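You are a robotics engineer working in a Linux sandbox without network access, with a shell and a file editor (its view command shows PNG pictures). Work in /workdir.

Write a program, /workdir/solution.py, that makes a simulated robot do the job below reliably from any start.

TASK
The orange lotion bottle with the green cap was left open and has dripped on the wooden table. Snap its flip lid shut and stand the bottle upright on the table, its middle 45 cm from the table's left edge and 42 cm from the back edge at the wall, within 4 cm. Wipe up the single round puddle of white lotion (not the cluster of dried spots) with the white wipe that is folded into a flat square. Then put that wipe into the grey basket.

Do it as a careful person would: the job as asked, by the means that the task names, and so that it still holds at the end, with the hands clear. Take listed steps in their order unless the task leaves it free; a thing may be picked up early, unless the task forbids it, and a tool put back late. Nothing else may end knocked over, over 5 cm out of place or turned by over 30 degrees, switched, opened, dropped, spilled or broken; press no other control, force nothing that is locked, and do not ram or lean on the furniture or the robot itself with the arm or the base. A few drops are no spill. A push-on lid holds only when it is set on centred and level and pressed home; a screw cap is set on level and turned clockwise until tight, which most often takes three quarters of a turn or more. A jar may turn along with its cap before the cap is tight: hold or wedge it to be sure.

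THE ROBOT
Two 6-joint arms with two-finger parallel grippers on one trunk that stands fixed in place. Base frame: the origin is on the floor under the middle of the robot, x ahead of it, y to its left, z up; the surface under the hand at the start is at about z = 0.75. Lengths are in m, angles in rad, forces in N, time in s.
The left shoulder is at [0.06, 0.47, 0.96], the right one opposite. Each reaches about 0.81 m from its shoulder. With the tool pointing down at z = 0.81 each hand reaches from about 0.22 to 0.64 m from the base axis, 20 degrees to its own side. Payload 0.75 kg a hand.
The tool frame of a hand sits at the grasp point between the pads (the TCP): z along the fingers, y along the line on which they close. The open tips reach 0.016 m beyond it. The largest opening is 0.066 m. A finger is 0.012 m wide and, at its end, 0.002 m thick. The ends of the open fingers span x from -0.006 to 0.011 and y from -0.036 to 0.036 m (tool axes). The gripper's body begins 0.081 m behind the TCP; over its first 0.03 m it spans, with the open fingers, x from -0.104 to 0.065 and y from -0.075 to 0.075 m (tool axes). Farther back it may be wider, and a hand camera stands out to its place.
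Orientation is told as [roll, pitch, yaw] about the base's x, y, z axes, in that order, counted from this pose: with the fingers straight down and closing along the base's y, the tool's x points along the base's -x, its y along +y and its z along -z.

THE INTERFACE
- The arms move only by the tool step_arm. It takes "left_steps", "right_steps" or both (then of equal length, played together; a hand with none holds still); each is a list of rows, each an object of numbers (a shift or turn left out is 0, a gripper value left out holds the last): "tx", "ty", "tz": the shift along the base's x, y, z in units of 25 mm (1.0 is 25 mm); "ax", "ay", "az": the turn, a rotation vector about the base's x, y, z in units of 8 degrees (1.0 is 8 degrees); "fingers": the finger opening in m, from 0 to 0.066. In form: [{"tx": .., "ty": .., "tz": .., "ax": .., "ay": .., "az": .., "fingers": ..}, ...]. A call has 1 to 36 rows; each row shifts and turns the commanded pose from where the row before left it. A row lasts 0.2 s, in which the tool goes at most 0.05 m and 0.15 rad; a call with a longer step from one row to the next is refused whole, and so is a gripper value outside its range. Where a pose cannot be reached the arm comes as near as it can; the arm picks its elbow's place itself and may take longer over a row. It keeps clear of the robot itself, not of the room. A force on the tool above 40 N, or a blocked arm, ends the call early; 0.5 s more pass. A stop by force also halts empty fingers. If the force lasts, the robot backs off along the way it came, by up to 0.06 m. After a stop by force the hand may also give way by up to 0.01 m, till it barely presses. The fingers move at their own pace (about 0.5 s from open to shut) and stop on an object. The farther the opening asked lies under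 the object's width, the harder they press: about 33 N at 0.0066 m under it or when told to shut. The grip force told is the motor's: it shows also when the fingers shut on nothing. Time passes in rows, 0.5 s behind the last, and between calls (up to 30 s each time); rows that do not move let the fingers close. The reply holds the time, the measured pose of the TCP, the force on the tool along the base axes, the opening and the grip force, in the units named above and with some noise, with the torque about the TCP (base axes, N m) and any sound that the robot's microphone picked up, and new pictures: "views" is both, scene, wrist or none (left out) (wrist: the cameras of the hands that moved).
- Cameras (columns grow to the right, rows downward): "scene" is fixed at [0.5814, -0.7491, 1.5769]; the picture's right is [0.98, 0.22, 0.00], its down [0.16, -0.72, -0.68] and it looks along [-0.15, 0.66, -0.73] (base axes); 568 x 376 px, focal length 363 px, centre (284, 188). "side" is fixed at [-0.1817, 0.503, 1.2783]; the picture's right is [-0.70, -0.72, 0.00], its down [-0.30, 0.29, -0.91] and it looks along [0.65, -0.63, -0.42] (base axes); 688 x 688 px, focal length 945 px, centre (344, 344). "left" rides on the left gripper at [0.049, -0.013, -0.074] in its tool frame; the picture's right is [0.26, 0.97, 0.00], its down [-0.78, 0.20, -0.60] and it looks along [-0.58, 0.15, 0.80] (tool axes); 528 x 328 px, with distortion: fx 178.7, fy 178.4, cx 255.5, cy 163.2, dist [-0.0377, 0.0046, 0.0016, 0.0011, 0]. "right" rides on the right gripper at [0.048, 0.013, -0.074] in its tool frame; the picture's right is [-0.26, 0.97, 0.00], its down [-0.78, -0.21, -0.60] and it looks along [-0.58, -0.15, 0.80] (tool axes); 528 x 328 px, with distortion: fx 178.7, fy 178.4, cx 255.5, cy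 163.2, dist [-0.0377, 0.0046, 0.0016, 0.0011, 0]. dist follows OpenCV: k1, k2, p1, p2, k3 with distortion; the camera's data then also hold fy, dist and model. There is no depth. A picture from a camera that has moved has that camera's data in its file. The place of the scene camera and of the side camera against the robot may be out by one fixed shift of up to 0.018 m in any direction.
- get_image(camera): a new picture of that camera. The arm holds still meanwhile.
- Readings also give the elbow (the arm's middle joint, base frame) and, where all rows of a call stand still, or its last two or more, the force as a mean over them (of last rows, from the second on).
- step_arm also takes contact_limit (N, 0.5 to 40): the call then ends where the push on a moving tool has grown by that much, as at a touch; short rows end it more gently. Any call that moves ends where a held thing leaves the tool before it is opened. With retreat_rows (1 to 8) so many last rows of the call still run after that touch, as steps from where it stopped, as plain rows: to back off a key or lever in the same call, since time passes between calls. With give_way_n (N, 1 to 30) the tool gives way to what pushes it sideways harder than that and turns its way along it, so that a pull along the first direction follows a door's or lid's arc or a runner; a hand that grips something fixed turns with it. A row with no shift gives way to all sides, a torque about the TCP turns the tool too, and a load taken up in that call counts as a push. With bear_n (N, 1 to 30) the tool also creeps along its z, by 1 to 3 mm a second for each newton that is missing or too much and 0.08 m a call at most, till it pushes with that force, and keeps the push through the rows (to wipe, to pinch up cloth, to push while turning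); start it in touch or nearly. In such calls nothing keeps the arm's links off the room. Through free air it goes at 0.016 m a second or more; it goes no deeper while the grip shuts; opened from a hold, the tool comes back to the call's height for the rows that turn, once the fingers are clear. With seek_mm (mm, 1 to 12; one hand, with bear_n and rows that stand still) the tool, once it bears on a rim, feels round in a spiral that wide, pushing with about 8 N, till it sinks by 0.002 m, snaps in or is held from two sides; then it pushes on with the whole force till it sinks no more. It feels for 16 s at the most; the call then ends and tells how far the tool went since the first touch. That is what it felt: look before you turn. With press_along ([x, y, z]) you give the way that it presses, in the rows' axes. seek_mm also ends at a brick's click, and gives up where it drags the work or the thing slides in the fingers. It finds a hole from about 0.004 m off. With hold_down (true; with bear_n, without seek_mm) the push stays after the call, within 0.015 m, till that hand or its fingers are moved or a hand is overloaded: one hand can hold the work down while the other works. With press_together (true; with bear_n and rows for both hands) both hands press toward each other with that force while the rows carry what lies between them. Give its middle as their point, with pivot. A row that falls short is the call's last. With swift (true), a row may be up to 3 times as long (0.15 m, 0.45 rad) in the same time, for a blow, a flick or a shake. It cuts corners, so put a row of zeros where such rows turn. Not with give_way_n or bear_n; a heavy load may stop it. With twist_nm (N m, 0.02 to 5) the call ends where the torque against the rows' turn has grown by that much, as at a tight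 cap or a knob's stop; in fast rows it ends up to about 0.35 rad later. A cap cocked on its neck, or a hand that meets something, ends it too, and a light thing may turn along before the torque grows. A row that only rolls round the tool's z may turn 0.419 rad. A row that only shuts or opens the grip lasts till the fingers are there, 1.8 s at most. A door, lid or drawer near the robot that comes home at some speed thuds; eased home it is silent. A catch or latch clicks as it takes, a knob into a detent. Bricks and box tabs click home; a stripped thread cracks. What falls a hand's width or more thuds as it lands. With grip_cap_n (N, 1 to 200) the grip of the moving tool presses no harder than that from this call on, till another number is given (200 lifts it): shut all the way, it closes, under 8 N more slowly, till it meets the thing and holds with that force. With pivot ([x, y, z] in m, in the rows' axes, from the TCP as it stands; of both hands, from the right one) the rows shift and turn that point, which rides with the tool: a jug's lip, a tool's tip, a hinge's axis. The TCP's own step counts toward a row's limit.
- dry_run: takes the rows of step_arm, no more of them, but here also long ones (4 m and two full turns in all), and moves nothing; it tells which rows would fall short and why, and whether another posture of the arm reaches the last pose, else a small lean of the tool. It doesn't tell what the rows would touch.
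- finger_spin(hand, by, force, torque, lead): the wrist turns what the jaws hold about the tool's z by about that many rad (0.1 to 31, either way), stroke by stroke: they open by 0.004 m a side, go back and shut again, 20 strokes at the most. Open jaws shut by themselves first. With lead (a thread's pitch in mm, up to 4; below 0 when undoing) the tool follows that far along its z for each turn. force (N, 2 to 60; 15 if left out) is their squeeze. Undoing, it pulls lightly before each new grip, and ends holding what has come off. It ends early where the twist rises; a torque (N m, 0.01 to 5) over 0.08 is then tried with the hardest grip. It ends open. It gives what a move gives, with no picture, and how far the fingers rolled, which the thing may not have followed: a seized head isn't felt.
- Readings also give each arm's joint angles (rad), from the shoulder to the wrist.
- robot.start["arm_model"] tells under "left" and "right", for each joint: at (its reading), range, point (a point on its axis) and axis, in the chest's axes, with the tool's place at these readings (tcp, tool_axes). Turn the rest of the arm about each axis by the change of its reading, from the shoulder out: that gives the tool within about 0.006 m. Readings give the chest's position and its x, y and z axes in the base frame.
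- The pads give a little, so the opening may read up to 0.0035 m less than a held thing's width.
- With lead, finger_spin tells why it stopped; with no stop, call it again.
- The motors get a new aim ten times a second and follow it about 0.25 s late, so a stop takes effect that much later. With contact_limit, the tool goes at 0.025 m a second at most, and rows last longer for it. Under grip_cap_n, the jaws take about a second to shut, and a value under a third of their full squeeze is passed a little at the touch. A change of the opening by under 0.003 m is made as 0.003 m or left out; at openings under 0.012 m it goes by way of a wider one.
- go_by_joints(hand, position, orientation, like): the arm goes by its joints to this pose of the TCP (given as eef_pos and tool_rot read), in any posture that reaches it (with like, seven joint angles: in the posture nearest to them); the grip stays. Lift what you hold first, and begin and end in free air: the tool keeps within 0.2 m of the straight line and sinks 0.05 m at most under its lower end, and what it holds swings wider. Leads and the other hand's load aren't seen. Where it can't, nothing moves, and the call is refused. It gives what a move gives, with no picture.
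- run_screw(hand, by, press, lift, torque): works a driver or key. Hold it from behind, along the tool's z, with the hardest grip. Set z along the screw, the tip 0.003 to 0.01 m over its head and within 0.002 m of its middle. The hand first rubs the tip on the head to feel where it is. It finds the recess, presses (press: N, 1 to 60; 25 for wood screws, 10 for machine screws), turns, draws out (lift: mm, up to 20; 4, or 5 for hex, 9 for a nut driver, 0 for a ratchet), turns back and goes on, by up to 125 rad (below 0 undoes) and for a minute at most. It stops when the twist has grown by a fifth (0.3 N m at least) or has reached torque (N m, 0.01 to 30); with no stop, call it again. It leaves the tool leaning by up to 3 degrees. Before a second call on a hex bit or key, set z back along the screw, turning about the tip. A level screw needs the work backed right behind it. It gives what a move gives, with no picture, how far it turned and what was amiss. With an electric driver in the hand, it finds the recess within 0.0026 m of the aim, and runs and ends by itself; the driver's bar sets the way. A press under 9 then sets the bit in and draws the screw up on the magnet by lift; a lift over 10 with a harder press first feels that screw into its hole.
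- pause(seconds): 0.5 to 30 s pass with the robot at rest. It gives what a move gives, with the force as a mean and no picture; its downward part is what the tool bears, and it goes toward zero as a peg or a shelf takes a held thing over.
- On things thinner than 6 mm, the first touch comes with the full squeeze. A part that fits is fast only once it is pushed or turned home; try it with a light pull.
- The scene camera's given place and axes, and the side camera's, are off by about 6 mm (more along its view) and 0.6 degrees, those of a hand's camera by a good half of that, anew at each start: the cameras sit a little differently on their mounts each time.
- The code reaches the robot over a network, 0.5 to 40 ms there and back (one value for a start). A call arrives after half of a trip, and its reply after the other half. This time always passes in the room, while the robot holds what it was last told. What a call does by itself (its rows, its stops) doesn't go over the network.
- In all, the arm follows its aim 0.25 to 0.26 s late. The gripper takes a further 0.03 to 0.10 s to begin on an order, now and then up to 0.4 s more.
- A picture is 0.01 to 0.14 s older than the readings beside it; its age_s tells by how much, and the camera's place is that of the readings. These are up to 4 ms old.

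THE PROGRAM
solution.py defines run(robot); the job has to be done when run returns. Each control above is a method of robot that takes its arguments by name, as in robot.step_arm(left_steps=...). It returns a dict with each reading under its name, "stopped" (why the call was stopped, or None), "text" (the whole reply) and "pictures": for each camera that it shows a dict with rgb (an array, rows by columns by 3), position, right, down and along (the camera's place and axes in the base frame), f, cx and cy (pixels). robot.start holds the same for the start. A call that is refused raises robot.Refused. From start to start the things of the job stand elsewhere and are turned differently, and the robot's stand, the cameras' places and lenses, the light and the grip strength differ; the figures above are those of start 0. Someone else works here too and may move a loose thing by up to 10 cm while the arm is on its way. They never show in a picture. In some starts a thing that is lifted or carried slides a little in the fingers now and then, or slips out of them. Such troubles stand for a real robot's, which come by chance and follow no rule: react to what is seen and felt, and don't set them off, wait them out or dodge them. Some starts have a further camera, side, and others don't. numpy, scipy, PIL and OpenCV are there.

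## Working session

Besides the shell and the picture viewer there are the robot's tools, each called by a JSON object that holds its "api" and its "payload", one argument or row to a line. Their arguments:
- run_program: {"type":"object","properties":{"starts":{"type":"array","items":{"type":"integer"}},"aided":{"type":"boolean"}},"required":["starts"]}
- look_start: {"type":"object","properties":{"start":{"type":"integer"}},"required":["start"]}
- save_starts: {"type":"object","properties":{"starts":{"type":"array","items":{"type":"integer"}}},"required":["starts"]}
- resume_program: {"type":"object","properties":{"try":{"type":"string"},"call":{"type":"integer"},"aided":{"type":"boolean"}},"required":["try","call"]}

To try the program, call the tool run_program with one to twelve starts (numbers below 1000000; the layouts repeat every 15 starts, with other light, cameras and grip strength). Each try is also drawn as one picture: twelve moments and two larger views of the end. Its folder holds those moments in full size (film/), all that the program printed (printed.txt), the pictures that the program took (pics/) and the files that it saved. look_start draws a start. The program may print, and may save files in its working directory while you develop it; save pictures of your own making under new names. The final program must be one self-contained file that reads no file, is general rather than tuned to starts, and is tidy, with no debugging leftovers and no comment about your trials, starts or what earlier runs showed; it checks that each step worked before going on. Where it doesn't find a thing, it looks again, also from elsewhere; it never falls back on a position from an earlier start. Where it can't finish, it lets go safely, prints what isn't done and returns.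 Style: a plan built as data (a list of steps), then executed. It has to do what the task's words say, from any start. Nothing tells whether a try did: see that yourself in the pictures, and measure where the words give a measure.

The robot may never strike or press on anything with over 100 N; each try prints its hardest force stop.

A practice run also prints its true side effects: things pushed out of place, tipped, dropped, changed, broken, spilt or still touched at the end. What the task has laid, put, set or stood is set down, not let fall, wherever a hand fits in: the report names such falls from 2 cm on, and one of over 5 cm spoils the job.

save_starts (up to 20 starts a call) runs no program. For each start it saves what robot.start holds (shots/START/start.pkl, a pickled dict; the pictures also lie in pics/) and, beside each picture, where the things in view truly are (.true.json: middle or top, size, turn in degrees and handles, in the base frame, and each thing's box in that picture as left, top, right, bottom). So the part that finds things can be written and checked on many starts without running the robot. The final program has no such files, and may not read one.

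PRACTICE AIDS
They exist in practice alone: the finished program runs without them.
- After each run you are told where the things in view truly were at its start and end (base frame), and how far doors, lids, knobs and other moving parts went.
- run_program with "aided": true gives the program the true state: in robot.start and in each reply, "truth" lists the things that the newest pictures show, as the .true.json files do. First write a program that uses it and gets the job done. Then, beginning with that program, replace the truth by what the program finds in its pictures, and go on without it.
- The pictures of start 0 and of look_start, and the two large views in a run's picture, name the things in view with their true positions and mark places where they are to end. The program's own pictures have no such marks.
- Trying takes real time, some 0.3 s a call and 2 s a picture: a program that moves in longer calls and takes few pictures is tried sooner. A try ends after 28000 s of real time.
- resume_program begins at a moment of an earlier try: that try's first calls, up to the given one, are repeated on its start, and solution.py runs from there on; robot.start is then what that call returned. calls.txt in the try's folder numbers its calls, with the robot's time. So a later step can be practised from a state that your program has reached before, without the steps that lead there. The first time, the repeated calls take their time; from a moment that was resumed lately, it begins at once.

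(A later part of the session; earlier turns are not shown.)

```bash
cd /workdir/dev; cat p4_job.py
```

```text
# ---------------------------------------------------------------- choosing a way

PLATFORM = Box(np.array([-0.14, 0.0, 0.0]), 0.0, np.array([0.3, 1.0]), TABLE + 0.07)


def hand_outline(opening):
    """Points on the outside of a gripper, in its tool axes."""
    fingers = [(x * (0.008 + 0.25 * back), y * (opening / 2 + 0.003 + 0.35 * back), TIP - back)
               for back, x, y in product(np.linspace(0, 0.097, 8), (-1, 1), (-1, 1))]
    body = product(np.linspace(-0.104, 0.065, 7), np.linspace(-0.075, 0.075, 7), (-0.081, -0.111))
    return np.array(fingers + list(body))


def strain(arm, track, outline, obstacles):
    """0 for a way that is clear and easy for the arm, 1 or more for one not to be taken."""
    if track is None:
        return np.inf
    joints = np.array(track)
    points = np.array([place + outline @ axes.T for place, axes in map(arm.pose, track)])
    clearance = min(obstacle.clearance(points) for obstacle in obstacles)
    leeway = np.minimum(joints - arm.limits[0], arm.limits[1] - joints).min()
    return max(0.0, 1 - clearance / 0.015, 1 - leeway / 0.1,
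               (max(map(arm.stretch, track)) - 0.51) / 0.07,
               (0.26 - np.abs(joints[:, 4]).min()) / 0.2)


def easiest(options, purpose):
    """Of (strain, choice) pairs, the first choice with hardly any strain, else the best one."""
    least, best = 1.0, None
    for cost, choice in options:
        if cost < least:
            least, best = cost, choice
        if least < 0.1:
            break
    if best is None:
        raise Trouble(f"there is no clear way to {purpose}")
    return best


# ---------------------------------------------------------------- the steps of the job

# (x, y, z) of the TCP, and yaw and tilt of the fingers in degrees
PARKED = {LEFT: ((0.30, 0.42, 1.03), -10, 0), RIGHT: ((0.28, -0.36, 1.03), 25, 0)}
LOOKOUTS = {
    RIGHT: [((0.30, -0.10, 1.00), 45, 0), ((0.33, -0.15, 0.99), 80, 45),
            ((0.44, -0.22, 1.05), 0, 0), ((0.30, -0.22, 0.98), 10, 15), PARKED[RIGHT]],
    LEFT: [((0.34, 0.26, 1.00), -45, 25), ((0.40, 0.27, 0.99), -80, 50),
           ((0.42, 0.20, 1.03), -80, 0), ((0.54, 0.36, 1.04), 0, 10),
           ((0.38, 0.32, 1.05), 0, 0), PARKED[LEFT]],
}

GRIP_HEIGHT = 0.085     # the bottle is held this far above its foot
LIFT = 0.02             # and carried this far above the table
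STAND_OFF = 0.07        # the hand waits this far back before it closes in on the bottle
PLACED = 0.025          # a bottle that is seen this near to its place counts as there
WORK_SPOT = np.array([0.33, 0.04, TABLE])   # both hands reach a bottle here with ease
WORK_YAW = np.radians(-100)
THUMB = np.array([0.007, 0.0, TIP])         # the edge of the shut fingers that pushes the lid
# The thumb's way over the lid, as (behind the bottle's middle, above its foot)
SWEEP = [(0.034, 0.142), (0.020, 0.143), (0.008, 0.144), (-0.002, 0.141), (-0.008, 0.140)]
PAD = np.array([0.002, 0.0, TIP])           # the middle of the finger ends
PINCH = 0.05            # opening with which the wipe is gathered
LOOSE = 0.035           # opening with which it is let go
HOVER = 0.11            # height from which the wipe is looked at
LANE = 0.02             # two strokes of the wipe are at most this far apart
OVERSHOOT = 0.025       # and they reach this far beyond the lotion
OVER_RIM = BASKET_RIM + 0.08    # the wipe hangs clear of the basket from a TCP this high


def pose_of(entry):
    place, yaw, tilt = entry
    return np.array(place), aim(np.radians(yaw), np.radians(tilt))


def yaw_of(axes):
    return wrap(bearing(axes[:, 1]) - np.pi / 2)


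def tilt_of(axes):
    return float(np.arccos(-axes[2, 2]))


class Job:
    """What is known of the table, and the steps. A step that goes wrong raises Trouble."""

    def __init__(self, robot):
        self.rig = Rig(robot)
        self.overview = self.rig.pictures(robot.start)
        self.goal = self.basket = self.bottle = self.wipe = self.puddle = self.lotion = None
        self.rounds = {hand: 0 for hand in HANDS}
        self.bottle_lost = self.wipe_lost = False   # they have to be sought before the next grasp
        self.bottle_down = False    # the held bottle stands on the table
        self.bottle_turn = 0.0      # yaw of the held bottle less that of the hand
        self.wipe_spot = None       # where the wipe was last seen or held

    # -------- looking

    def look_round(self, hand):
        """Pictures from a hand's lookouts. Each further round looks from somewhere else."""
        shift = 0.025 * heading(2.4 * self.rounds[hand]) * bool(self.rounds[hand])
        self.rounds[hand] += 1
        pictures = []
        for place, axes in map(pose_of, LOOKOUTS[hand]):
            self.rig.fly(hand, place + shift, axes)
            pictures += self.rig.look(hand)
        return pictures

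    def survey(self):
        calibration = self.rig.calibration
        earlier = [] if self.rounds[LEFT] else self.overview
        self.overview = earlier + self.look_round(RIGHT) + self.look_round(LEFT)
        self.overview += self.rig.look_scene()
        calibration.learn(self.overview)
        self.goal = find_goal(calibration.pictures)
        self.bottle = find_bottle(self.overview, LID_OPEN)
        self.basket = find_basket(self.overview)
        if self.basket:
            patches = find_patches(self.overview, self.basket)
            self.wipe = pick_wipe(patches)
            self.puddle = pick_puddle(patches, self.wipe)

    def check_survey(self):
        if min(self.rig.calibration.matched(hand) for hand in HANDS) < 3:
            raise Trouble("too few pictures agree on where the hands are")
        things = {"table's edges": self.goal, "bottle": self.bottle, "basket": self.basket,
                  "folded wipe": self.wipe, "puddle": self.puddle}
        missing = [name for name, thing in things.items() if thing is None]
        if missing:
            raise Trouble("not found: " + ", ".join(missing))
        self.lotion, self.wipe_spot = self.puddle.points, self.wipe.centre

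    def park(self, hand):
        self.rig.fly(hand, *pose_of(PARKED[hand]))

    # -------- the bottle

    def holds_bottle(self):
        return 0.018 < self.rig.opening(LEFT) < 0.045 and self.rig.reply["left_grip_force"] > 4

    def seek_bottle(self):
        found = find_bottle(self.look_round(LEFT) + self.rig.look_scene(), self.bottle.lid)
        if found is None:
            raise Trouble("the bottle is not to be seen standing on the table")
        self.bottle, self.bottle_lost = found, False

    def sight_bottle(self):
        """Looks at the bottle from the left hand, and makes sure that it is where it was."""
        found = fit_bottle(self.rig.look(LEFT, scene=True), self.bottle)
        if (found.match < 0.5 or gap(found.foot, self.bottle.foot) > 0.015
                or abs(wrap(found.yaw - self.bottle.yaw)) > 0.35):
            raise Trouble("the bottle is no longer where it was")
        self.bottle = found

    def grasps(self):
        """Ways to take the bottle by its flat sides, from under the lid."""
        arm, grip = self.rig.arms[LEFT], self.bottle.point(0, 0, GRIP_HEIGHT)
        outward = bearing(grip - arm.shoulder)
        sides = sorted(self.bottle.yaw + np.array([0, np.pi]), key=lambda a: abs(wrap(a - outward)))
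        for skew, tilt, side in product((0, 15, -15, 30, -30), (60, 50, 70, 42), sides):
            axes = aim(side + np.radians(skew), np.radians(tilt))
            ready = grip - STAND_OFF * axes[:, 2]
            joints = arm.posture(at_height(ready, HIGH), axes, -1)
            if joints is not None:
                track = self.rig.track(LEFT, [(ready, axes), (grip, axes)], joints=joints)
                cost = strain(arm, track, hand_outline(OPEN), [self.basket, PLATFORM])
                yield cost + abs(skew) / 100, (axes, joints)

    def take_bottle(self):
        rig = self.rig
        if self.holds_bottle():
            return
        rig.withdraw(LEFT)
        if rig.opening(LEFT) < OPEN - 0.003:
            rig.grip(LEFT, OPEN)
        if self.bottle_lost:
            self.seek_bottle()
        self.bottle_lost, self.bottle_down = True, False
        axes, joints = easiest(self.grasps(), "take the bottle")
        rig.swing(LEFT, joints)
        for back, within in ((STAND_OFF, 0.003), (0.045, 0.004), (0.02, 0.004), (0.0, 0.002)):
            place = self.bottle.point(0, 0, GRIP_HEIGHT) - back * axes[:, 2]
            rig.go(LEFT, place, axes, stride=0.035 if back == STAND_OFF else 0.01, within=within)
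            if back > 0.04:
                self.sight_bottle()
        rig.grip(LEFT, 0.0, grip_cap_n=15)
        if not self.holds_bottle():
            raise Trouble("the fingers did not close on the bottle")
        self.bottle_turn = np.pi * round(wrap(self.bottle.yaw - yaw_of(axes)) / np.pi)

    def carries(self, stands):
        """Ways to bring the held bottle to one of the (foot, yaw of the hand) given."""
        arm = self.rig.arms[LEFT]
        place, axes = arm.pose()
        held = Bottle(-GRIP_HEIGHT * UP, yaw_of(axes), 0.0).parts()[0] @ axes
        outline = np.vstack([hand_outline(0.05), held])
        start = at_height(place, TABLE + GRIP_HEIGHT + LIFT)
        for detour, (foot, yaw) in product((0.0, 0.07), stands):
            end, end_axes = foot + (GRIP_HEIGHT + LIFT) * UP, aim(yaw, tilt_of(axes))
            halfway = ((start + end) / 2 + [0, detour, 0],
                       turn(turn_between(axes, end_axes) / 2) @ axes)
            poses = [(start, axes), halfway, (end, end_axes), (end - LIFT * UP, end_axes)]
            track = self.rig.track(LEFT, poses, stride=0.02)
            yield strain(arm, track, outline, [self.basket, PLATFORM]), poses

    def carry_bottle(self, stands):
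        """Brings the held bottle low over the table to a stand and sets it down, still held."""
        rig = self.rig
        lifted, halfway, over, (down, axes) = easiest(self.carries(stands), "carry the bottle")
        self.bottle_down = False
        rig.go(LEFT, *lifted, stride=0.006, within=0.005)
        rig.go(LEFT, *over, via=[halfway], stride=0.015)
        rig.go(LEFT, down + 0.006 * UP, axes, stride=0.004)
        rig.go(LEFT, down - 0.001 * UP, axes, stride=0.003, within=0.002, tries=2)
        self.check_hold()
        self.bottle = Bottle(at_height(rig.place(LEFT), TABLE),
                             wrap(yaw_of(rig.axes(LEFT)) + self.bottle_turn), self.bottle.lid)
        self.bottle_down = True

    def check_hold(self):
        if not self.holds_bottle():
            raise Trouble("the bottle has slipped out of the fingers")

    def release_bottle(self):
        rig = self.rig
        rig.grip(LEFT, 0.055)
        rig.go(LEFT, rig.place(LEFT) - STAND_OFF * rig.axes(LEFT)[:, 2], stride=0.01, within=0.01)

    def work_stands(self):
        """Clear places near the work spot, the nearest first."""
        spots = TopView(WORK_SPOT[:2] - 0.03, WORK_SPOT[:2] + 0.13, 0.015).points.reshape(-1, 3)
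        soiled = np.vstack([self.wipe.points[::7], self.puddle.points[::7]])
        spots = [spot for spot in spots if np.linalg.norm(soiled - spot, axis=1).min() > 0.05
                 and self.basket.outside(spot) > 0.06]
        return [(spot, WORK_YAW) for spot in sorted(spots, key=lambda s: gap(s, WORK_SPOT))[:12]]

    def fetch_bottle(self):
        if not (self.holds_bottle() and self.bottle_down):
            self.take_bottle()
            self.carry_bottle(self.work_stands())

    def snap_lid(self):
        """The left hand holds the bottle on the table; the right folds the lid over and presses."""
        rig = self.rig
        if "click" in rig.heard:
            return
        self.fetch_bottle()
        toward = yaw_of(rig.axes(LEFT)) + np.pi
        axes = aim(toward, np.radians(45))

        def thumb_at(behind, up):
            return self.bottle.point(0, behind, up) - axes @ THUMB

        rig.grip(RIGHT, 0.0)
        rig.travel(RIGHT, thumb_at(0.02, 0.17) - 0.045 * heading(toward), axes)
        pictures = rig.look(RIGHT)
        aside = thumb_at(0.055, 0.16) - 0.03 * heading(toward), axes
        rig.go(RIGHT, thumb_at(0.05, 0.143), axes, via=[aside], stride=0.01)
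        self.bottle = fit_bottle(pictures + rig.look(RIGHT), self.bottle)
        for behind, up in SWEEP:
            rig.go(RIGHT, thumb_at(behind, up), axes, stride=0.005, tries=2)
        for _ in range(10):
            up = (rig.place(RIGHT) + rig.axes(RIGHT) @ THUMB)[2] - TABLE
            if "click" in rig.heard or not rig.move(RIGHT, [(thumb_at(behind, up - 0.003), axes)]):
                break
        rig.go(RIGHT, rig.place(RIGHT) + 0.03 * UP, axes, within=0.01)

    def check_lid(self):
        if "click" not in self.rig.heard:
            raise Trouble("the lid has not clicked shut")
        self.bottle.lid = 0.0
        self.park(RIGHT)

    def goal_stands(self):
        """Stands at the goal, and a little off it on the side away from the basket."""
        outward = bearing(self.goal - self.rig.arms[LEFT].shoulder)
        away = max(map(heading, np.arange(12) * np.pi / 6),
                   key=lambda way: self.basket.outside(self.goal + 0.01 * way))
        return [(self.goal + shift * away, outward + np.radians(swerve))
                for shift, swerve in product((0.0, 0.012), (-20, -35, 0, -50, 20))]

    def stand_bottle(self):
        self.take_bottle()
        self.carry_bottle(self.goal_stands())
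        self.release_bottle()
        self.sight_bottle()
        self.park(LEFT)

    def restand_bottle(self):
        """Looks whether the bottle has been moved meanwhile, and if so stands it back."""
        if not self.holds_bottle():
            self.seek_bottle()
        if self.holds_bottle() or gap(self.bottle.foot, self.goal) > PLACED:
            self.stand_bottle()

    def check_bottle(self):
        if gap(self.bottle.foot, self.goal) > PLACED:
            raise Trouble("the bottle stands off its place")

    # -------- the wipe

    def obstacles(self):
        bottle = Box(self.bottle.foot, self.bottle.yaw, np.array([0.03, 0.018]), TABLE + 0.135)
        return [bottle, PLATFORM]

    def wiping_axes(self, spots, opening, purpose):
        """Axes, near to straight down, with which the right hand can touch these spots in turn."""
        arm = self.rig.arms[RIGHT]
        outward = bearing(np.mean(spots, 0) - arm.shoulder)

        def options():
            for tilt, swerve in product((8, 16, 25, 35, 45), (-10, 15, -35, 40, -60)):
                axes = aim(outward + np.radians(swerve), np.radians(tilt))
                poses = [(spot - axes @ PAD, axes) for spot in [spots[0] + HOVER * UP] + spots]
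                yield strain(arm, self.rig.track(RIGHT, poses), hand_outline(opening),
                             self.obstacles() + [self.basket]) + tilt / 300, axes

        return easiest(options(), purpose)

    def holds_wipe(self):
        return 0.0006 < self.rig.opening(RIGHT) < 0.012

    def sight_wipe(self, pictures):
        """Finds the wipe anew. Gives how far it lies from where it was."""
        patches = find_patches(pictures, self.basket)
        found = pick_wipe(patches) or pick_crumpled_wipe(patches, self.wipe_spot, self.puddle)
        if found is None:
            raise Trouble("the wipe is not to be seen on the table")
        moved, self.wipe_spot = gap(found.centre, self.wipe_spot), found.centre
        return moved

    def take_wipe(self):
        """Presses the open fingers on the wipe and gathers a fold between them."""
        rig = self.rig
        if self.holds_wipe():
            return
        rig.withdraw(RIGHT)
        rig.grip(RIGHT, PINCH)
        if self.wipe_lost:
            self.sight_wipe(self.look_round(RIGHT) + rig.look_scene())
        self.wipe_lost = True
        for _ in range(3):
            spot = at_height(self.wipe_spot, TABLE)
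            axes = self.wiping_axes([spot], PINCH, "take the wipe")
            rig.go(RIGHT, spot + HOVER * UP - axes @ PAD, axes, within=0.01)
            if self.sight_wipe(rig.look(RIGHT, scene=True)) < 0.015:
                break
        place = at_height(self.wipe_spot, TABLE) - axes @ PAD
        rig.go(RIGHT, place + 0.045 * UP, axes)
        rig.go(RIGHT, place + 0.008 * UP, axes, stride=0.01, tries=2)
        rig.play(RIGHT, STILL * 14, bear_n=6)
        rig.play(RIGHT, [{"fingers": 0.0}] * 3, bear_n=6)
        rig.go(RIGHT, place + 0.07 * UP, axes, stride=0.01, within=0.015)
        self.check_wipe()

    def check_wipe(self):
        if not self.holds_wipe():
            raise Trouble("the wipe is not in the fingers")

    def follow_wipe(self):
        """Notes where the hand has taken the wipe, and makes sure that it is still held."""
        self.wipe_spot = self.rig.place(RIGHT)
        self.check_wipe()

    def carry_wipe(self, place, axes, **options):
        try:
            self.rig.go(RIGHT, place, axes, **options)
        finally:
            self.follow_wipe()

    def wipe_puddle(self):
        """Strokes from side to side, lane by lane: over the lotion, back, and over it again."""
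        rig, low, high = self.rig, self.lotion.min(0), self.lotion.max(0)
        self.take_wipe()
        inset = min(0.006, (high[0] - low[0]) / 2)
        lanes = np.linspace(low[0] + inset, high[0] - inset, 2 + int((high[0] - low[0]) / LANE))
        ends = [high[1] + OVERSHOOT, low[1] - OVERSHOOT]
        corners = [np.array([x, y, TABLE]) for x, y in product(lanes[[0, -1]], ends)]
        axes = self.wiping_axes(corners, 0.0, "reach the puddle")
        self.carry_wipe(corners[0] + 0.06 * UP - axes @ PAD, axes, within=0.01)
        self.carry_wipe(corners[0] + 0.012 * UP - axes @ PAD, axes, stride=0.01, tries=2)
        rig.play(RIGHT, STILL * 7, bear_n=3)
        pad = corners[0]
        for x, y in zip([*lanes, *lanes[::-1], *lanes], cycle(ends[::-1])):
            rows = (rows_for([x - pad[0], 0, 0], count=2)
                    + rows_for([0, y - pad[1], 0], count=abs(y - pad[1]) / 0.01))
            whole = rig.play(RIGHT, rows, bear_n=3)
            pad = (x, y) if whole else rig.place(RIGHT) + rig.axes(RIGHT) @ PAD
            self.follow_wipe()
        self.carry_wipe(rig.place(RIGHT) + 0.06 * UP, axes, stride=0.01, within=0.015)

    def check_puddle(self):
        """Looks at the puddle's place from both sides, past the wipe that hangs in the fingers."""
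        pictures = []
        for yaw, offset in (45, [-0.035, -0.135, 0.14]), (10, [0.02, 0.145, 0.14]):
            place = at_height(self.puddle.centre, TABLE) + turn(UP * np.radians(yaw)) @ offset
            self.carry_wipe(place, aim(np.radians(yaw), np.radians(8)), within=0.015)
            pictures += self.rig.look(RIGHT)
        left = find_lotion(pictures, self.puddle)
        if len(left) > 4:
            self.lotion = left
            raise Trouble("there is still lotion on the table")

    def drops(self):
        """Poses over and in the basket to lay the wipe down, best of all on the bare floor."""
        arm, outline = self.rig.arms[RIGHT], hand_outline(LOOSE)
        spots, room = basket_floor(self.overview, self.basket)
        crowding = 10 * np.maximum(0.04 - room, 0)
        leans = [(10, 0.0), (19, 0.0), (35, 0.0), (28, 0.018)]  # the last reaches over a far rim
        for i, (tilt, lift), swerve in product(np.argsort(crowding), leans, (0, -30, 30)):
            yaw = bearing(spots[i] - arm.shoulder) + np.radians(swerve)
            axes, height = aim(yaw, np.radians(tilt)), (0.012 if room[i] > 0.015 else 0.022) + lift
            place = at_height(spots[i], BASKET_FLOOR + height) - axes @ PAD
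            points = place + outline @ axes.T
            if self.basket.outside(points[points[:, 2] < BASKET_RIM + 0.012]).max() < -0.02:
                poses = [(at_height(place, OVER_RIM), aim(yaw, np.radians(35))), (place, axes)]
                cost = strain(arm, self.rig.track(RIGHT, poses), outline, self.obstacles())
                yield max(cost, crowding[i] + cost / 2, 0.9 + cost / 10 if lift else 0), poses

    def seek_basket(self):
        self.overview = self.look_round(RIGHT) + self.look_round(LEFT) + self.rig.look_scene()
        found = find_basket(self.overview)
        if found is None:
            raise Trouble("the basket is not to be seen")
        self.basket = found

    def reach_over_basket(self):
        """Brings the wipe over the basket. Gives that pose and the one for letting go."""
        rig = self.rig
        over, inside = easiest(self.drops(), "reach into the basket")
        raised = at_height(rig.place(RIGHT), max(rig.place(RIGHT)[2], OVER_RIM)), rig.axes(RIGHT)
        self.carry_wipe(*over, via=[raised], within=0.005)
        return over, inside

    def wipe_in_basket(self):
        """Whether something new lies in the basket where the wipe left the fingers."""
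        self.park(RIGHT)
        before, after = self.overview[-1], self.rig.look_scene()[0]
        return changed_area(before, after, self.basket, self.wipe_spot) > 0.0007

    def bin_wipe(self):
        rig = self.rig
        if not self.holds_wipe() and self.wipe_in_basket():
            return
        self.take_wipe()
        over, (place, axes) = self.reach_over_basket()
        if basket_has_moved(rig.look(RIGHT, scene=True), self.basket):
            self.seek_basket()
            over, (place, axes) = self.reach_over_basket()
        self.carry_wipe(place + 0.025 * UP, axes, stride=0.015, within=0.005)
        self.carry_wipe(place, axes, stride=0.008, tries=2)
        rig.grip(RIGHT, LOOSE)
        rig.go(RIGHT, *over, via=[(place + 0.025 * UP, axes)], stride=0.012, within=0.015)

    def check_basket(self):
        if not self.wipe_in_basket():
            raise Trouble("the wipe is not to be seen in the basket")

    def clear_hands(self):
        for hand in HANDS:
            self.park(hand)

    def check_hands(self):
        if min(self.rig.place(hand)[2] for hand in HANDS) < CLEAR:
            raise Trouble("a hand is still low over the table")

    # -------- when something goes wrong

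    def recover(self):
        """Takes the hands that hold nothing out of the way."""
        if not self.holds_wipe():
            self.park(RIGHT)
        if not self.holds_bottle():
            self.rig.withdraw(LEFT)

    def let_go(self):
        """Sets down what is held, and takes the hands away."""
        rig = self.rig
        if self.holds_bottle():
            rig.move(LEFT, [(at_height(rig.place(LEFT), TABLE + GRIP_HEIGHT), rig.axes(LEFT))], 0.004)
            self.release_bottle()
        if self.holds_wipe():
            axes = self.wiping_axes([self.wipe.centre], LOOSE, "lay the wipe back")
            place = self.wipe.centre + 0.012 * UP - axes @ PAD
            rig.travel(RIGHT, place, axes)
            rig.grip(RIGHT, LOOSE)
        self.clear_hands()


# ---------------------------------------------------------------- the plan

@dataclass
class Step:
    what: str
    do: Callable
    check: Callable
    tries: int


PLAN = [
    Step("look the table over", Job.survey, Job.check_survey, tries=3),
    Step("bring the bottle between the hands", Job.fetch_bottle, Job.check_hold, tries=6),
    Step("snap the bottle's lid shut", Job.snap_lid, Job.check_lid, tries=5),
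    Step("stand the bottle at its place", Job.stand_bottle, Job.check_bottle, tries=6),
    Step("pick up the folded wipe", Job.take_wipe, Job.check_wipe, tries=6),
    Step("wipe up the puddle", Job.wipe_puddle, Job.check_puddle, tries=6),
    Step("put the wipe into the basket", Job.bin_wipe, Job.check_basket, tries=5),
    Step("take the hands away", Job.clear_hands, Job.check_hands, tries=2),
    Step("see that the bottle is still at its place", Job.restand_bottle, Job.check_bottle, tries=4),
]


def attempt(job, what, *actions):
    """Runs actions on the job. Gives whether all of them went well."""
    try:
        for action in actions:
            action(job)
    except (Trouble, job.rig.robot.Refused) as trouble:
        print(f"{what}: {trouble}")
        return False
    return True


def carry_out(job, step):
    for _ in range(step.tries):
        if attempt(job, step.what, step.do, step.check):
            return True
        attempt(job, "getting clear", Job.recover)
    return False


def run(robot):
    job = Job(robot)
    for number, step in enumerate(PLAN):
        if not carry_out(job, step):
            attempt(job, "letting go", Job.let_go)
            print("Not done: " + "; ".join(rest.what for rest in PLAN[number:]))
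            return
    print("All steps are done.")
```

```bash
cd /workdir/dev; cat dbg.py dbg2.py mk.sh mkd.sh su.sh k2.py; python k2.py 015_start43 015_start52 015_start59 015_start1006 015_start2019 015_start77777 015_start123456 015_start654320
```

```text
# ---- development only
import pickle, time as _time
np.set_printoptions(precision=4,suppress=True,linewidth=200)
class Tap:
    def __init__(s,robot):
        s.r=robot; s.start=robot.start; s.Refused=robot.Refused; s.log=[dict(robot.start)]; s.truth={}; s.f=open('dbg.txt','w'); s.rig=None; s.upd(robot.start)
    def upd(s,rep):
        for t in (rep.get('truth') or []): s.truth[t['name']]=t
    def note(s,*a):
        s.f.write(' '.join(map(str,a))+'\n'); s.f.flush()
    def __getattr__(s,name):
        def call(**kw):
            rep=getattr(s.r,name)(**kw); s.upd(rep); d=dict(rep); d['kw']=kw; s.log.append(d)
            h='left' if 'left_steps' in kw else 'right' if 'right_steps' in kw else kw.get('hand')
            if h and s.rig:
                a=s.rig.arms[h]; p,R=a.pose(a.read(rep)); d['errors']=s.rig.calibration.errors.copy()
                extra=[t for t in rep['text'].split('\n') if not t.startswith(('left_','right_','chest','time','stops so','left joints','right joints'))]
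                s.note(len(s.log)-1,h[0],f"t={rep['time_s']:.0f} n={len(kw.get(h+'_steps',[]))}",(p*1000).round(1),'tilt %.1f yaw %.1f roll %.1f'%(np.degrees(np.arccos(-R[2,2])),np.degrees(bearing(R[:,1]))-90,np.degrees(np.arcsin(R[2,1]))),'q',np.degrees(a.read(rep)[3:]).round(0),'F',rep[h+'_ft_force'],'w',rep[h+'_gripper_width'],rep[h+'_grip_force'],{k:v for k,v in kw.items() if 'steps' not in k and k not in('like','position','orientation','hand')} or '',extra or '')
            else: s.note(len(s.log)-1,name,kw)
            return rep
        return call
    def save(s): pickle.dump(s.log,open('log.pkl','wb'))
_run=run; _Job=Job; _print=print
def run(robot):
    global print
    tap=Tap(robot); made=[]
    def tr():
        out=[]
        for n in('hand lotion bottle','folded wet wipe','plastic basket'):
            t=tap.truth.get(n)
            if t: out+= [n.split()[-1],t['centre'],t.get('yaw',''),t.get('tilt',t.get('top_z'))]
        if 'hand lotion flip lid' in tap.truth: out+=['lid',tap.truth['hand lotion flip lid']['now']]
        return out
    note=tap.note; last=[None]
    def note2(*a):
        now=tr()
        if isinstance(a[0],int) and now!=last[0]: last[0]=now; note(*a,'##',*now)
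        else: note(*a)
    tap.note=note2
    def print(*a): tap.note('!!!!',*a); _print(f'[{len(tap.log)}]',*a)
    init=_Job.__init__
    def init2(s,r): init(s,r); tap.rig=s.rig; made.append(s)
    _Job.__init__=init2
    def show(v):
        if isinstance(v,Bottle): return f'Bottle({v.foot[:2]} yaw {np.degrees(v.yaw):.0f} lid {np.degrees(v.lid):.0f} m {v.match:.2f})'
        if isinstance(v,Box): return f'Box({v.centre[:2]} {np.degrees(v.yaw):.0f})'
        if isinstance(v,Patch): return f'Patch({v.centre[:2]} {np.round(v.sides,3)} {v.fill:.2f})'
        if isinstance(v,np.ndarray) and v.ndim==2: return f'{len(v)} pts'
        return str(v)
    G=globals()
    for n in('fit_bottle','find_goal','find_basket','pick_wipe','pick_puddle','find_lotion','pick_crumpled_wipe','basket_has_moved','wipe_in_fingers'):
        if n in G:
            def w(*a,_f=G[n],_n=n,**k):
                r=_f(*a,**k); tap.note('   ->',_n,show(r)); return r
            G[n]=w
    _e=easiest
    def e2(options,purpose):
        seen=[]; t=_time.process_time()
        def g():
            for o in options: seen.append(round(float(o[0]),2)); yield o
        try: return _e(g(),purpose)
        finally: tap.note('   -> easiest',purpose,len(seen),min(seen,default=None),seen[:12],'%.1fs'%(_time.process_time()-t))
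    G['easiest']=e2
    _a=attempt
    def a2(job,what,*x): tap.note('====',what); return _a(job,what,*x)
    G['attempt']=a2
    try: _run(tap)
    finally:
        tap.save(); c=made[0].rig.calibration; tap.note('cal',[c.matched(h) for h in HANDS],'calls',len(tap.log),'t',tap.log[-1].get('time_s'))
#!/bin/bash
cd /workdir/dev; cat "$@" > ../solution.py; python -m py_compile ../solution.py && echo built
#!/bin/bash
cd /workdir/dev; ./mk.sh p1_core.py p2_find.py p2b_find.py p3_rig.py p4_job.py dbg.py dbg2.py
#!/bin/bash
# short summary of runs: su.sh 012
for d in /workdir/runs/$1*; do echo "## $d"; grep -v "^[0-9]* [lr] \|get_image\|^====" $d/dbg.txt | sed 's/   -> //; s/easiest //; s/ \[[0-9., inf]*\] [0-9.]*s$//; s/fit_bottle Bottle//; s/find_//; s/pick_//; s/Patch//' | tr '\n' ';' | cut -c1-1500; echo; grep -o "^[0-9]* [lr] .*\(stopped\|out of reach\|thud\|left the\|leaves\)[^#]*" $d/dbg.txt | sed 's/ tilt.*\[["'"'"']/ /' | cut -c1-200 | head -8; done
from rl import *
import re
ims=[];lab=[]
for name in sys.argv[1:]:
    R=Run(name); txt=open(R.dir+'/dbg.txt').read(); lines=txt.split('\n')
    m=re.findall(r'pick_puddle Patch\(\[ *([-\d.]+) +([-\d.]+)',txt)[-1]; c=np.array([float(m[0]),float(m[1])])
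    k=[k for k,l in enumerate(lines) if 'find_lotion' in l][-1]; idx=[int(l.split()[0]) for l in lines[k-6:k] if "'views'" in l][-2:]
    V=TopView(c-0.08,c+0.08,0.0006)
    for p in R.pics([2],('right',))+R.pics(idx,('right',)):
        im=np.dstack([p.sample(p.rgb[...,k],V.points) for k in range(3)]).astype(np.uint8)[::-1,::-1]
        ims.append(np.ascontiguousarray(im)); lab.append(f'{name[4:]} {p.i}')
grid(ims,6,'../view/a.png',lab)
```

View /workdir/view/a.png

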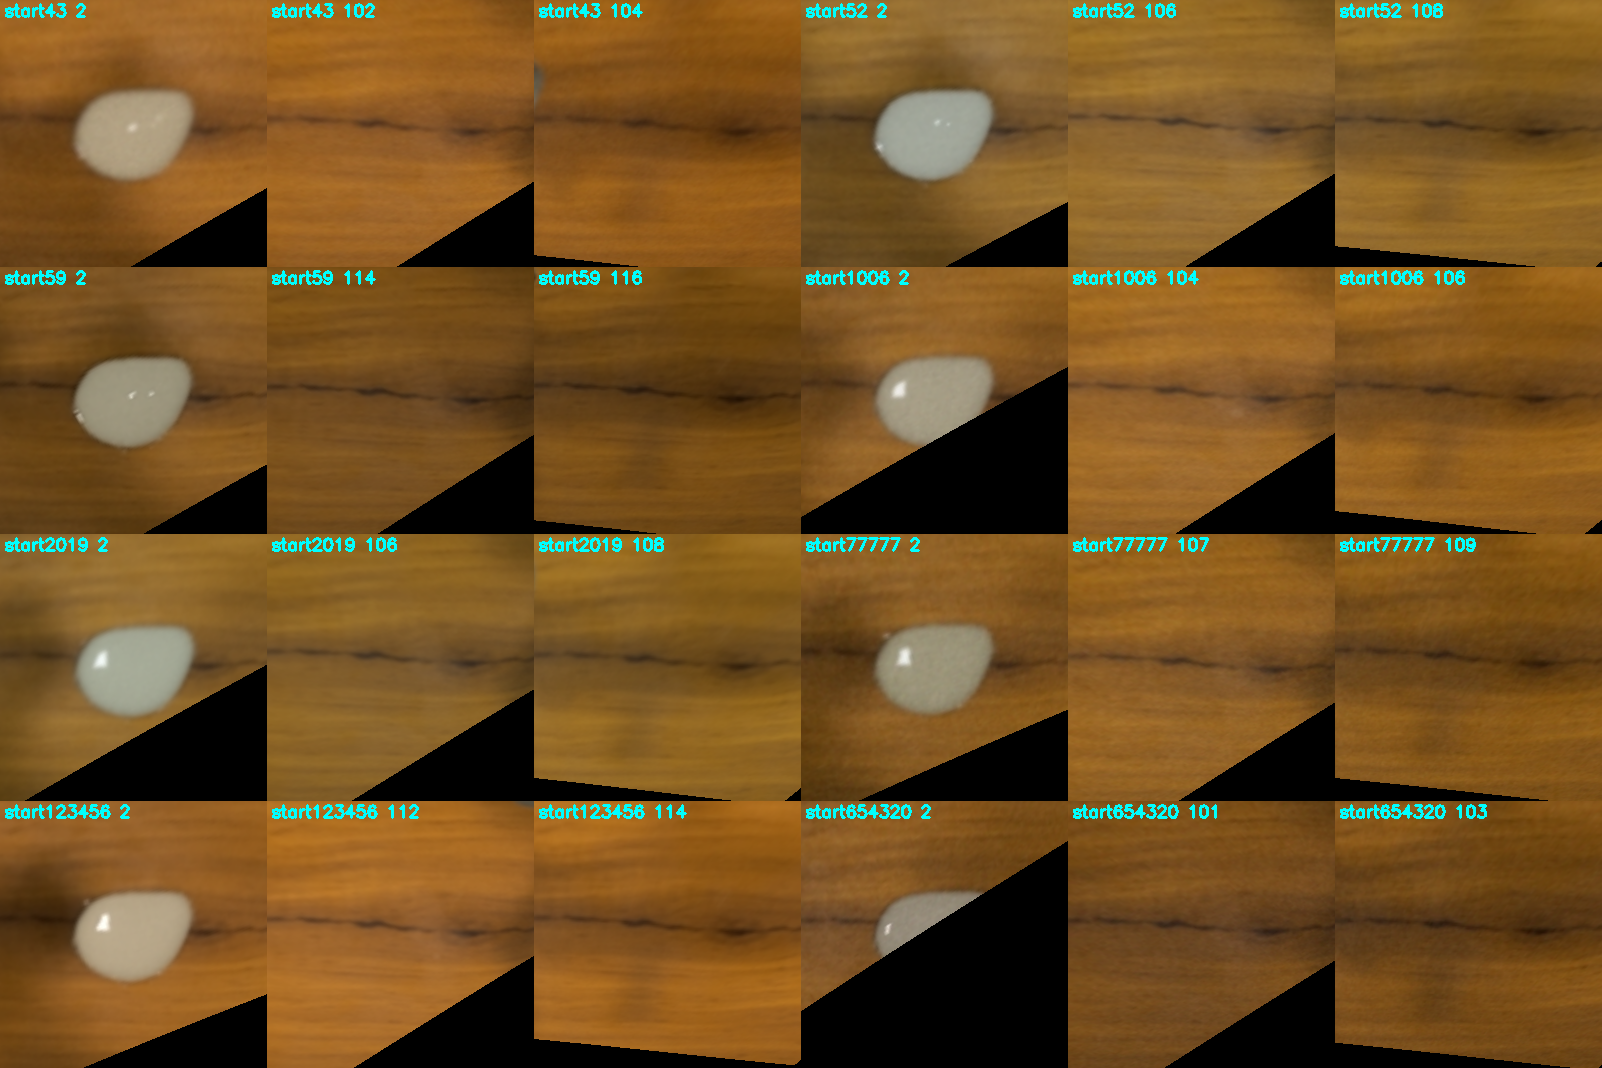

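```bash
cd /workdir/runs; sed -n '112,150p' 015_start59/dbg.txt | cut -c1-260; ls 015_start59; cat 015_start59/printed.txt
```

```text
93 r t=142 n=3 [343.   10.8 766.8] tilt 16.8 yaw 49.7 roll -0.1 q [-7. 39. 15.] F [-4.8, -9.3, 11.4] w 0.0029 5.2 {'bear_n': 6} 
94 r t=144 n=7 [339.4   5.8 820.3] tilt 14.8 yaw 49.5 roll -0.4 q [-6. 48. 14.] F [-0.9, -1.2, -8.7] w 0.0029 5.0  
95 r t=145 n=2 [340.8   8.7 834.2] tilt 15.5 yaw 49.5 roll -0.0 q [-6. 49. 14.] F [-3.0, -1.5, -9.5] w 0.0029 5.7  
==== wipe up the puddle
   -> easiest reach the puddle 1 0.03 [0.03] 0.0s
96 r t=146 n=4 [260.7 -67.1 835. ] tilt 8.7 yaw 47.4 roll 0.1 q [-6. 46. 20.] F [8.3, 15.5, -4.2] w 0.0029 5.5  
97 r t=148 n=6 [259.9 -65.3 792.5] tilt 9.6 yaw 47.1 roll 0.3 q [-6. 39. 21.] F [3.9, 3.2, 6.9] w 0.0029 5.0  
98 r t=149 n=2 [258.3 -70.9 776.1] tilt 7.4 yaw 47.3 roll -0.2 q [-6. 39. 21.] F [-6.8, -12.5, 2.4] w 0.0029 5.2  
99 r t=151 n=7 [259.7 -70.9 767.3] tilt 7.1 yaw 47.5 roll -0.3 q [-6. 38. 20.] F [-6.3, -13.1, 7.4] w 0.0029 4.8 {'bear_n': 3} 
100 r t=154 n=15 [ 266.6 -175.9  766.9] tilt 9.9 yaw 47.1 roll -0.0 q [-6. 23. 13.] F [4.9, 15.8, 12.3] w 0.0029 5.5 {'bear_n': 3} 
101 r t=158 n=15 [277.6 -71.8 766.2] tilt 7.5 yaw 47.2 roll -0.2 q [-6. 38. 18.] F [-6.2, -15.1, 8.9] w 0.0029 4.3 {'bear_n': 3} 
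102 r t=161 n=15 [ 293.6 -175.4  767.3] tilt 10.0 yaw 47.3 roll -0.1 q [-4. 25.  7.] F [5.3, 17.2, 11.9] w 0.0029 5.5 {'bear_n': 3} 
103 r t=165 n=15 [304.2 -71.3 766.5] tilt 7.6 yaw 47.2 roll -0.1 q [-5. 40. 15.] F [-6.6, -15.9, 5.9] w 0.0029 4.9 {'bear_n': 3} 
104 r t=168 n=15 [ 306.6 -175.7  767.2] tilt 10.0 yaw 47.2 roll -0.1 q [-4. 25.  5.] F [6.0, 15.5, 11.4] w 0.0029 5.6 {'bear_n': 3} 
105 r t=172 n=15 [291.  -71.6 766.6] tilt 7.6 yaw 47.2 roll -0.2 q [-5. 39. 16.] F [-6.0, -16.3, 7.6] w 0.0029 4.8 {'bear_n': 3} 
106 r t=175 n=15 [ 279.8 -176.3  766.9] tilt 10.0 yaw 47.3 roll -0.1 q [-5. 24. 10.] F [5.2, 16.7, 12.0] w 0.0029 5.5 {'bear_n': 3} 
107 r t=178 n=15 [ 265.5 -143.3  766.8] tilt 8.0 yaw 46.9 roll -0.1 q [-6. 29. 16.] F [4.1, 14.2, -0.7] w 0.0029 5.2 {'bear_n': 3} ['stopped in row 9 (right hand): the force on the tool passed its limit at 40 N (the readings are from after the stop); the comma
108 r t=180 n=7 [ 264.9 -181.2  767.1] tilt 10.2 yaw 46.9 roll -0.2 q [-7. 22. 14.] F [4.0, 16.3, 9.5] w 0.0029 5.5 {'bear_n': 3} 
109 r t=183 n=15 [277.4 -75.3 766.2] tilt 8.3 yaw 46.8 roll -0.4 q [-6. 37. 19.] F [-5.1, -16.1, 8.8] w 0.0029 5.0 {'bear_n': 3} 
110 r t=187 n=15 [ 293.2 -179.3  767.1] tilt 10.7 yaw 46.9 roll -0.2 q [-5. 23.  8.] F [5.9, 16.6, 12.0] w 0.0029 5.3 {'bear_n': 3} 
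111 r t=190 n=15 [304.2 -75.1 766.5] tilt 8.4 yaw 46.7 roll -0.2 q [-5. 38. 15.] F [-6.6, -15.3, 8.3] w 0.0029 5.6 {'bear_n': 3} 
112 r t=192 n=7 [302.4 -75.5 813.5] tilt 6.7 yaw 47.1 roll -0.5 q [-5. 47. 14.] F [-0.4, -1.3, -10.3] w 0.0029 4.9  
113 r t=194 n=6 [ 352.6 -237.2  896.9] tilt 8.8 yaw 45.8 roll 0.9 q [ 1. 50. -9.] F [10.8, 9.5, -4.4] w 0.0029 5.2  
114 r t=195 n=1 [ 352.  -238.6  896.7] tilt 8.6 yaw 45.6 roll 0.9 q [ 1. 50. -9.] F [10.2, 8.9, -4.5] w 0.0029 5.0 {'views': 'wrist'} 
115 r t=197 n=8 [276.9  11.  889.4] tilt 8.2 yaw 10.3 roll -1.2 q [-10.  72.  61.] F [-6.8, -19.3, -1.1] w 0.0029 5.2  
116 r t=197 n=1 [277.2  12.3 889.5] tilt 8.4 yaw 10.2 roll -1.3 q [-10.  72.  61.] F [-6.2, -21.3, -3.5] w 0.0029 4.8 {'views': 'wrist'} 
   -> find_lotion 0 pts
==== put the wipe into the basket
   -> easiest reach into the basket 2 0.07 [0.37, 0.07] 0.0s
117 r t=200 n=12 [ 557.1 -205.7  903.5] tilt 34.2 yaw 58.2 roll 1.4 q [ 30.  43. -56.] F [-16.6, -6.0, -0.5] w 0.0026 4.8  
118 r t=201 n=1 [ 557.6 -205.8  903.6] tilt 34.3 yaw 58.2 roll 1.6 q [ 30.  43. -56.] F [-18.0, -5.9, -0.2] w 0.0026 4.9 {'views': 'both'} 
   -> basket_has_moved False
119 r t=203 n=7 [ 555.1 -208.   806.2] tilt 19.1 yaw 58.1 roll 0.6 q [ 13.  46. -43.] F [-17.5, -8.9, 2.0] w 0.0026 5.2  
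120 r t=204 n=3 [ 557.5 -206.9  784.9] tilt 18.6 yaw 58.3 roll -0.0 q [ 13.  44. -43.] F [-15.4, -8.3, 4.5] w 0.0026 5.2  
121 r t=205 n=1 [ 558.9 -206.3  785.3] tilt 19.0 yaw 58.1 roll -0.2 q [ 13.  44. -43.] F [-9.3, -4.7, 4.8] w 0.0348 0.1  
122 r t=208 n=11 [ 560.1 -205.5  899.7] tilt 34.3 yaw 57.9 roll 0.2 q [ 29.  41. -56.] F [19.9, 8.3, -2.6] w 0.0348 0.1  
123 r t=210 n=8 [ 564.5 -205.1 1019.9] tilt 34.7 yaw 57.8 roll 0.2 q [ 22.  59. -44.] F [-0.6, -0.2, -8.3] w 0.0348 0.0  
124 r t=213 n=10 [ 282.5 -362.2 1054.7] tilt 2.3 yaw 26.1 roll -1.7 q [-4. 88.  2.] F [10.5, 4.8, 4.2] w 0.0348 0.1  
125 get_image {'camera': 'scene'}
calls.txt
dbg.txt
film
film.png
log.pkl
pics
printed.txt
solution.py
[141] All steps are done.
```

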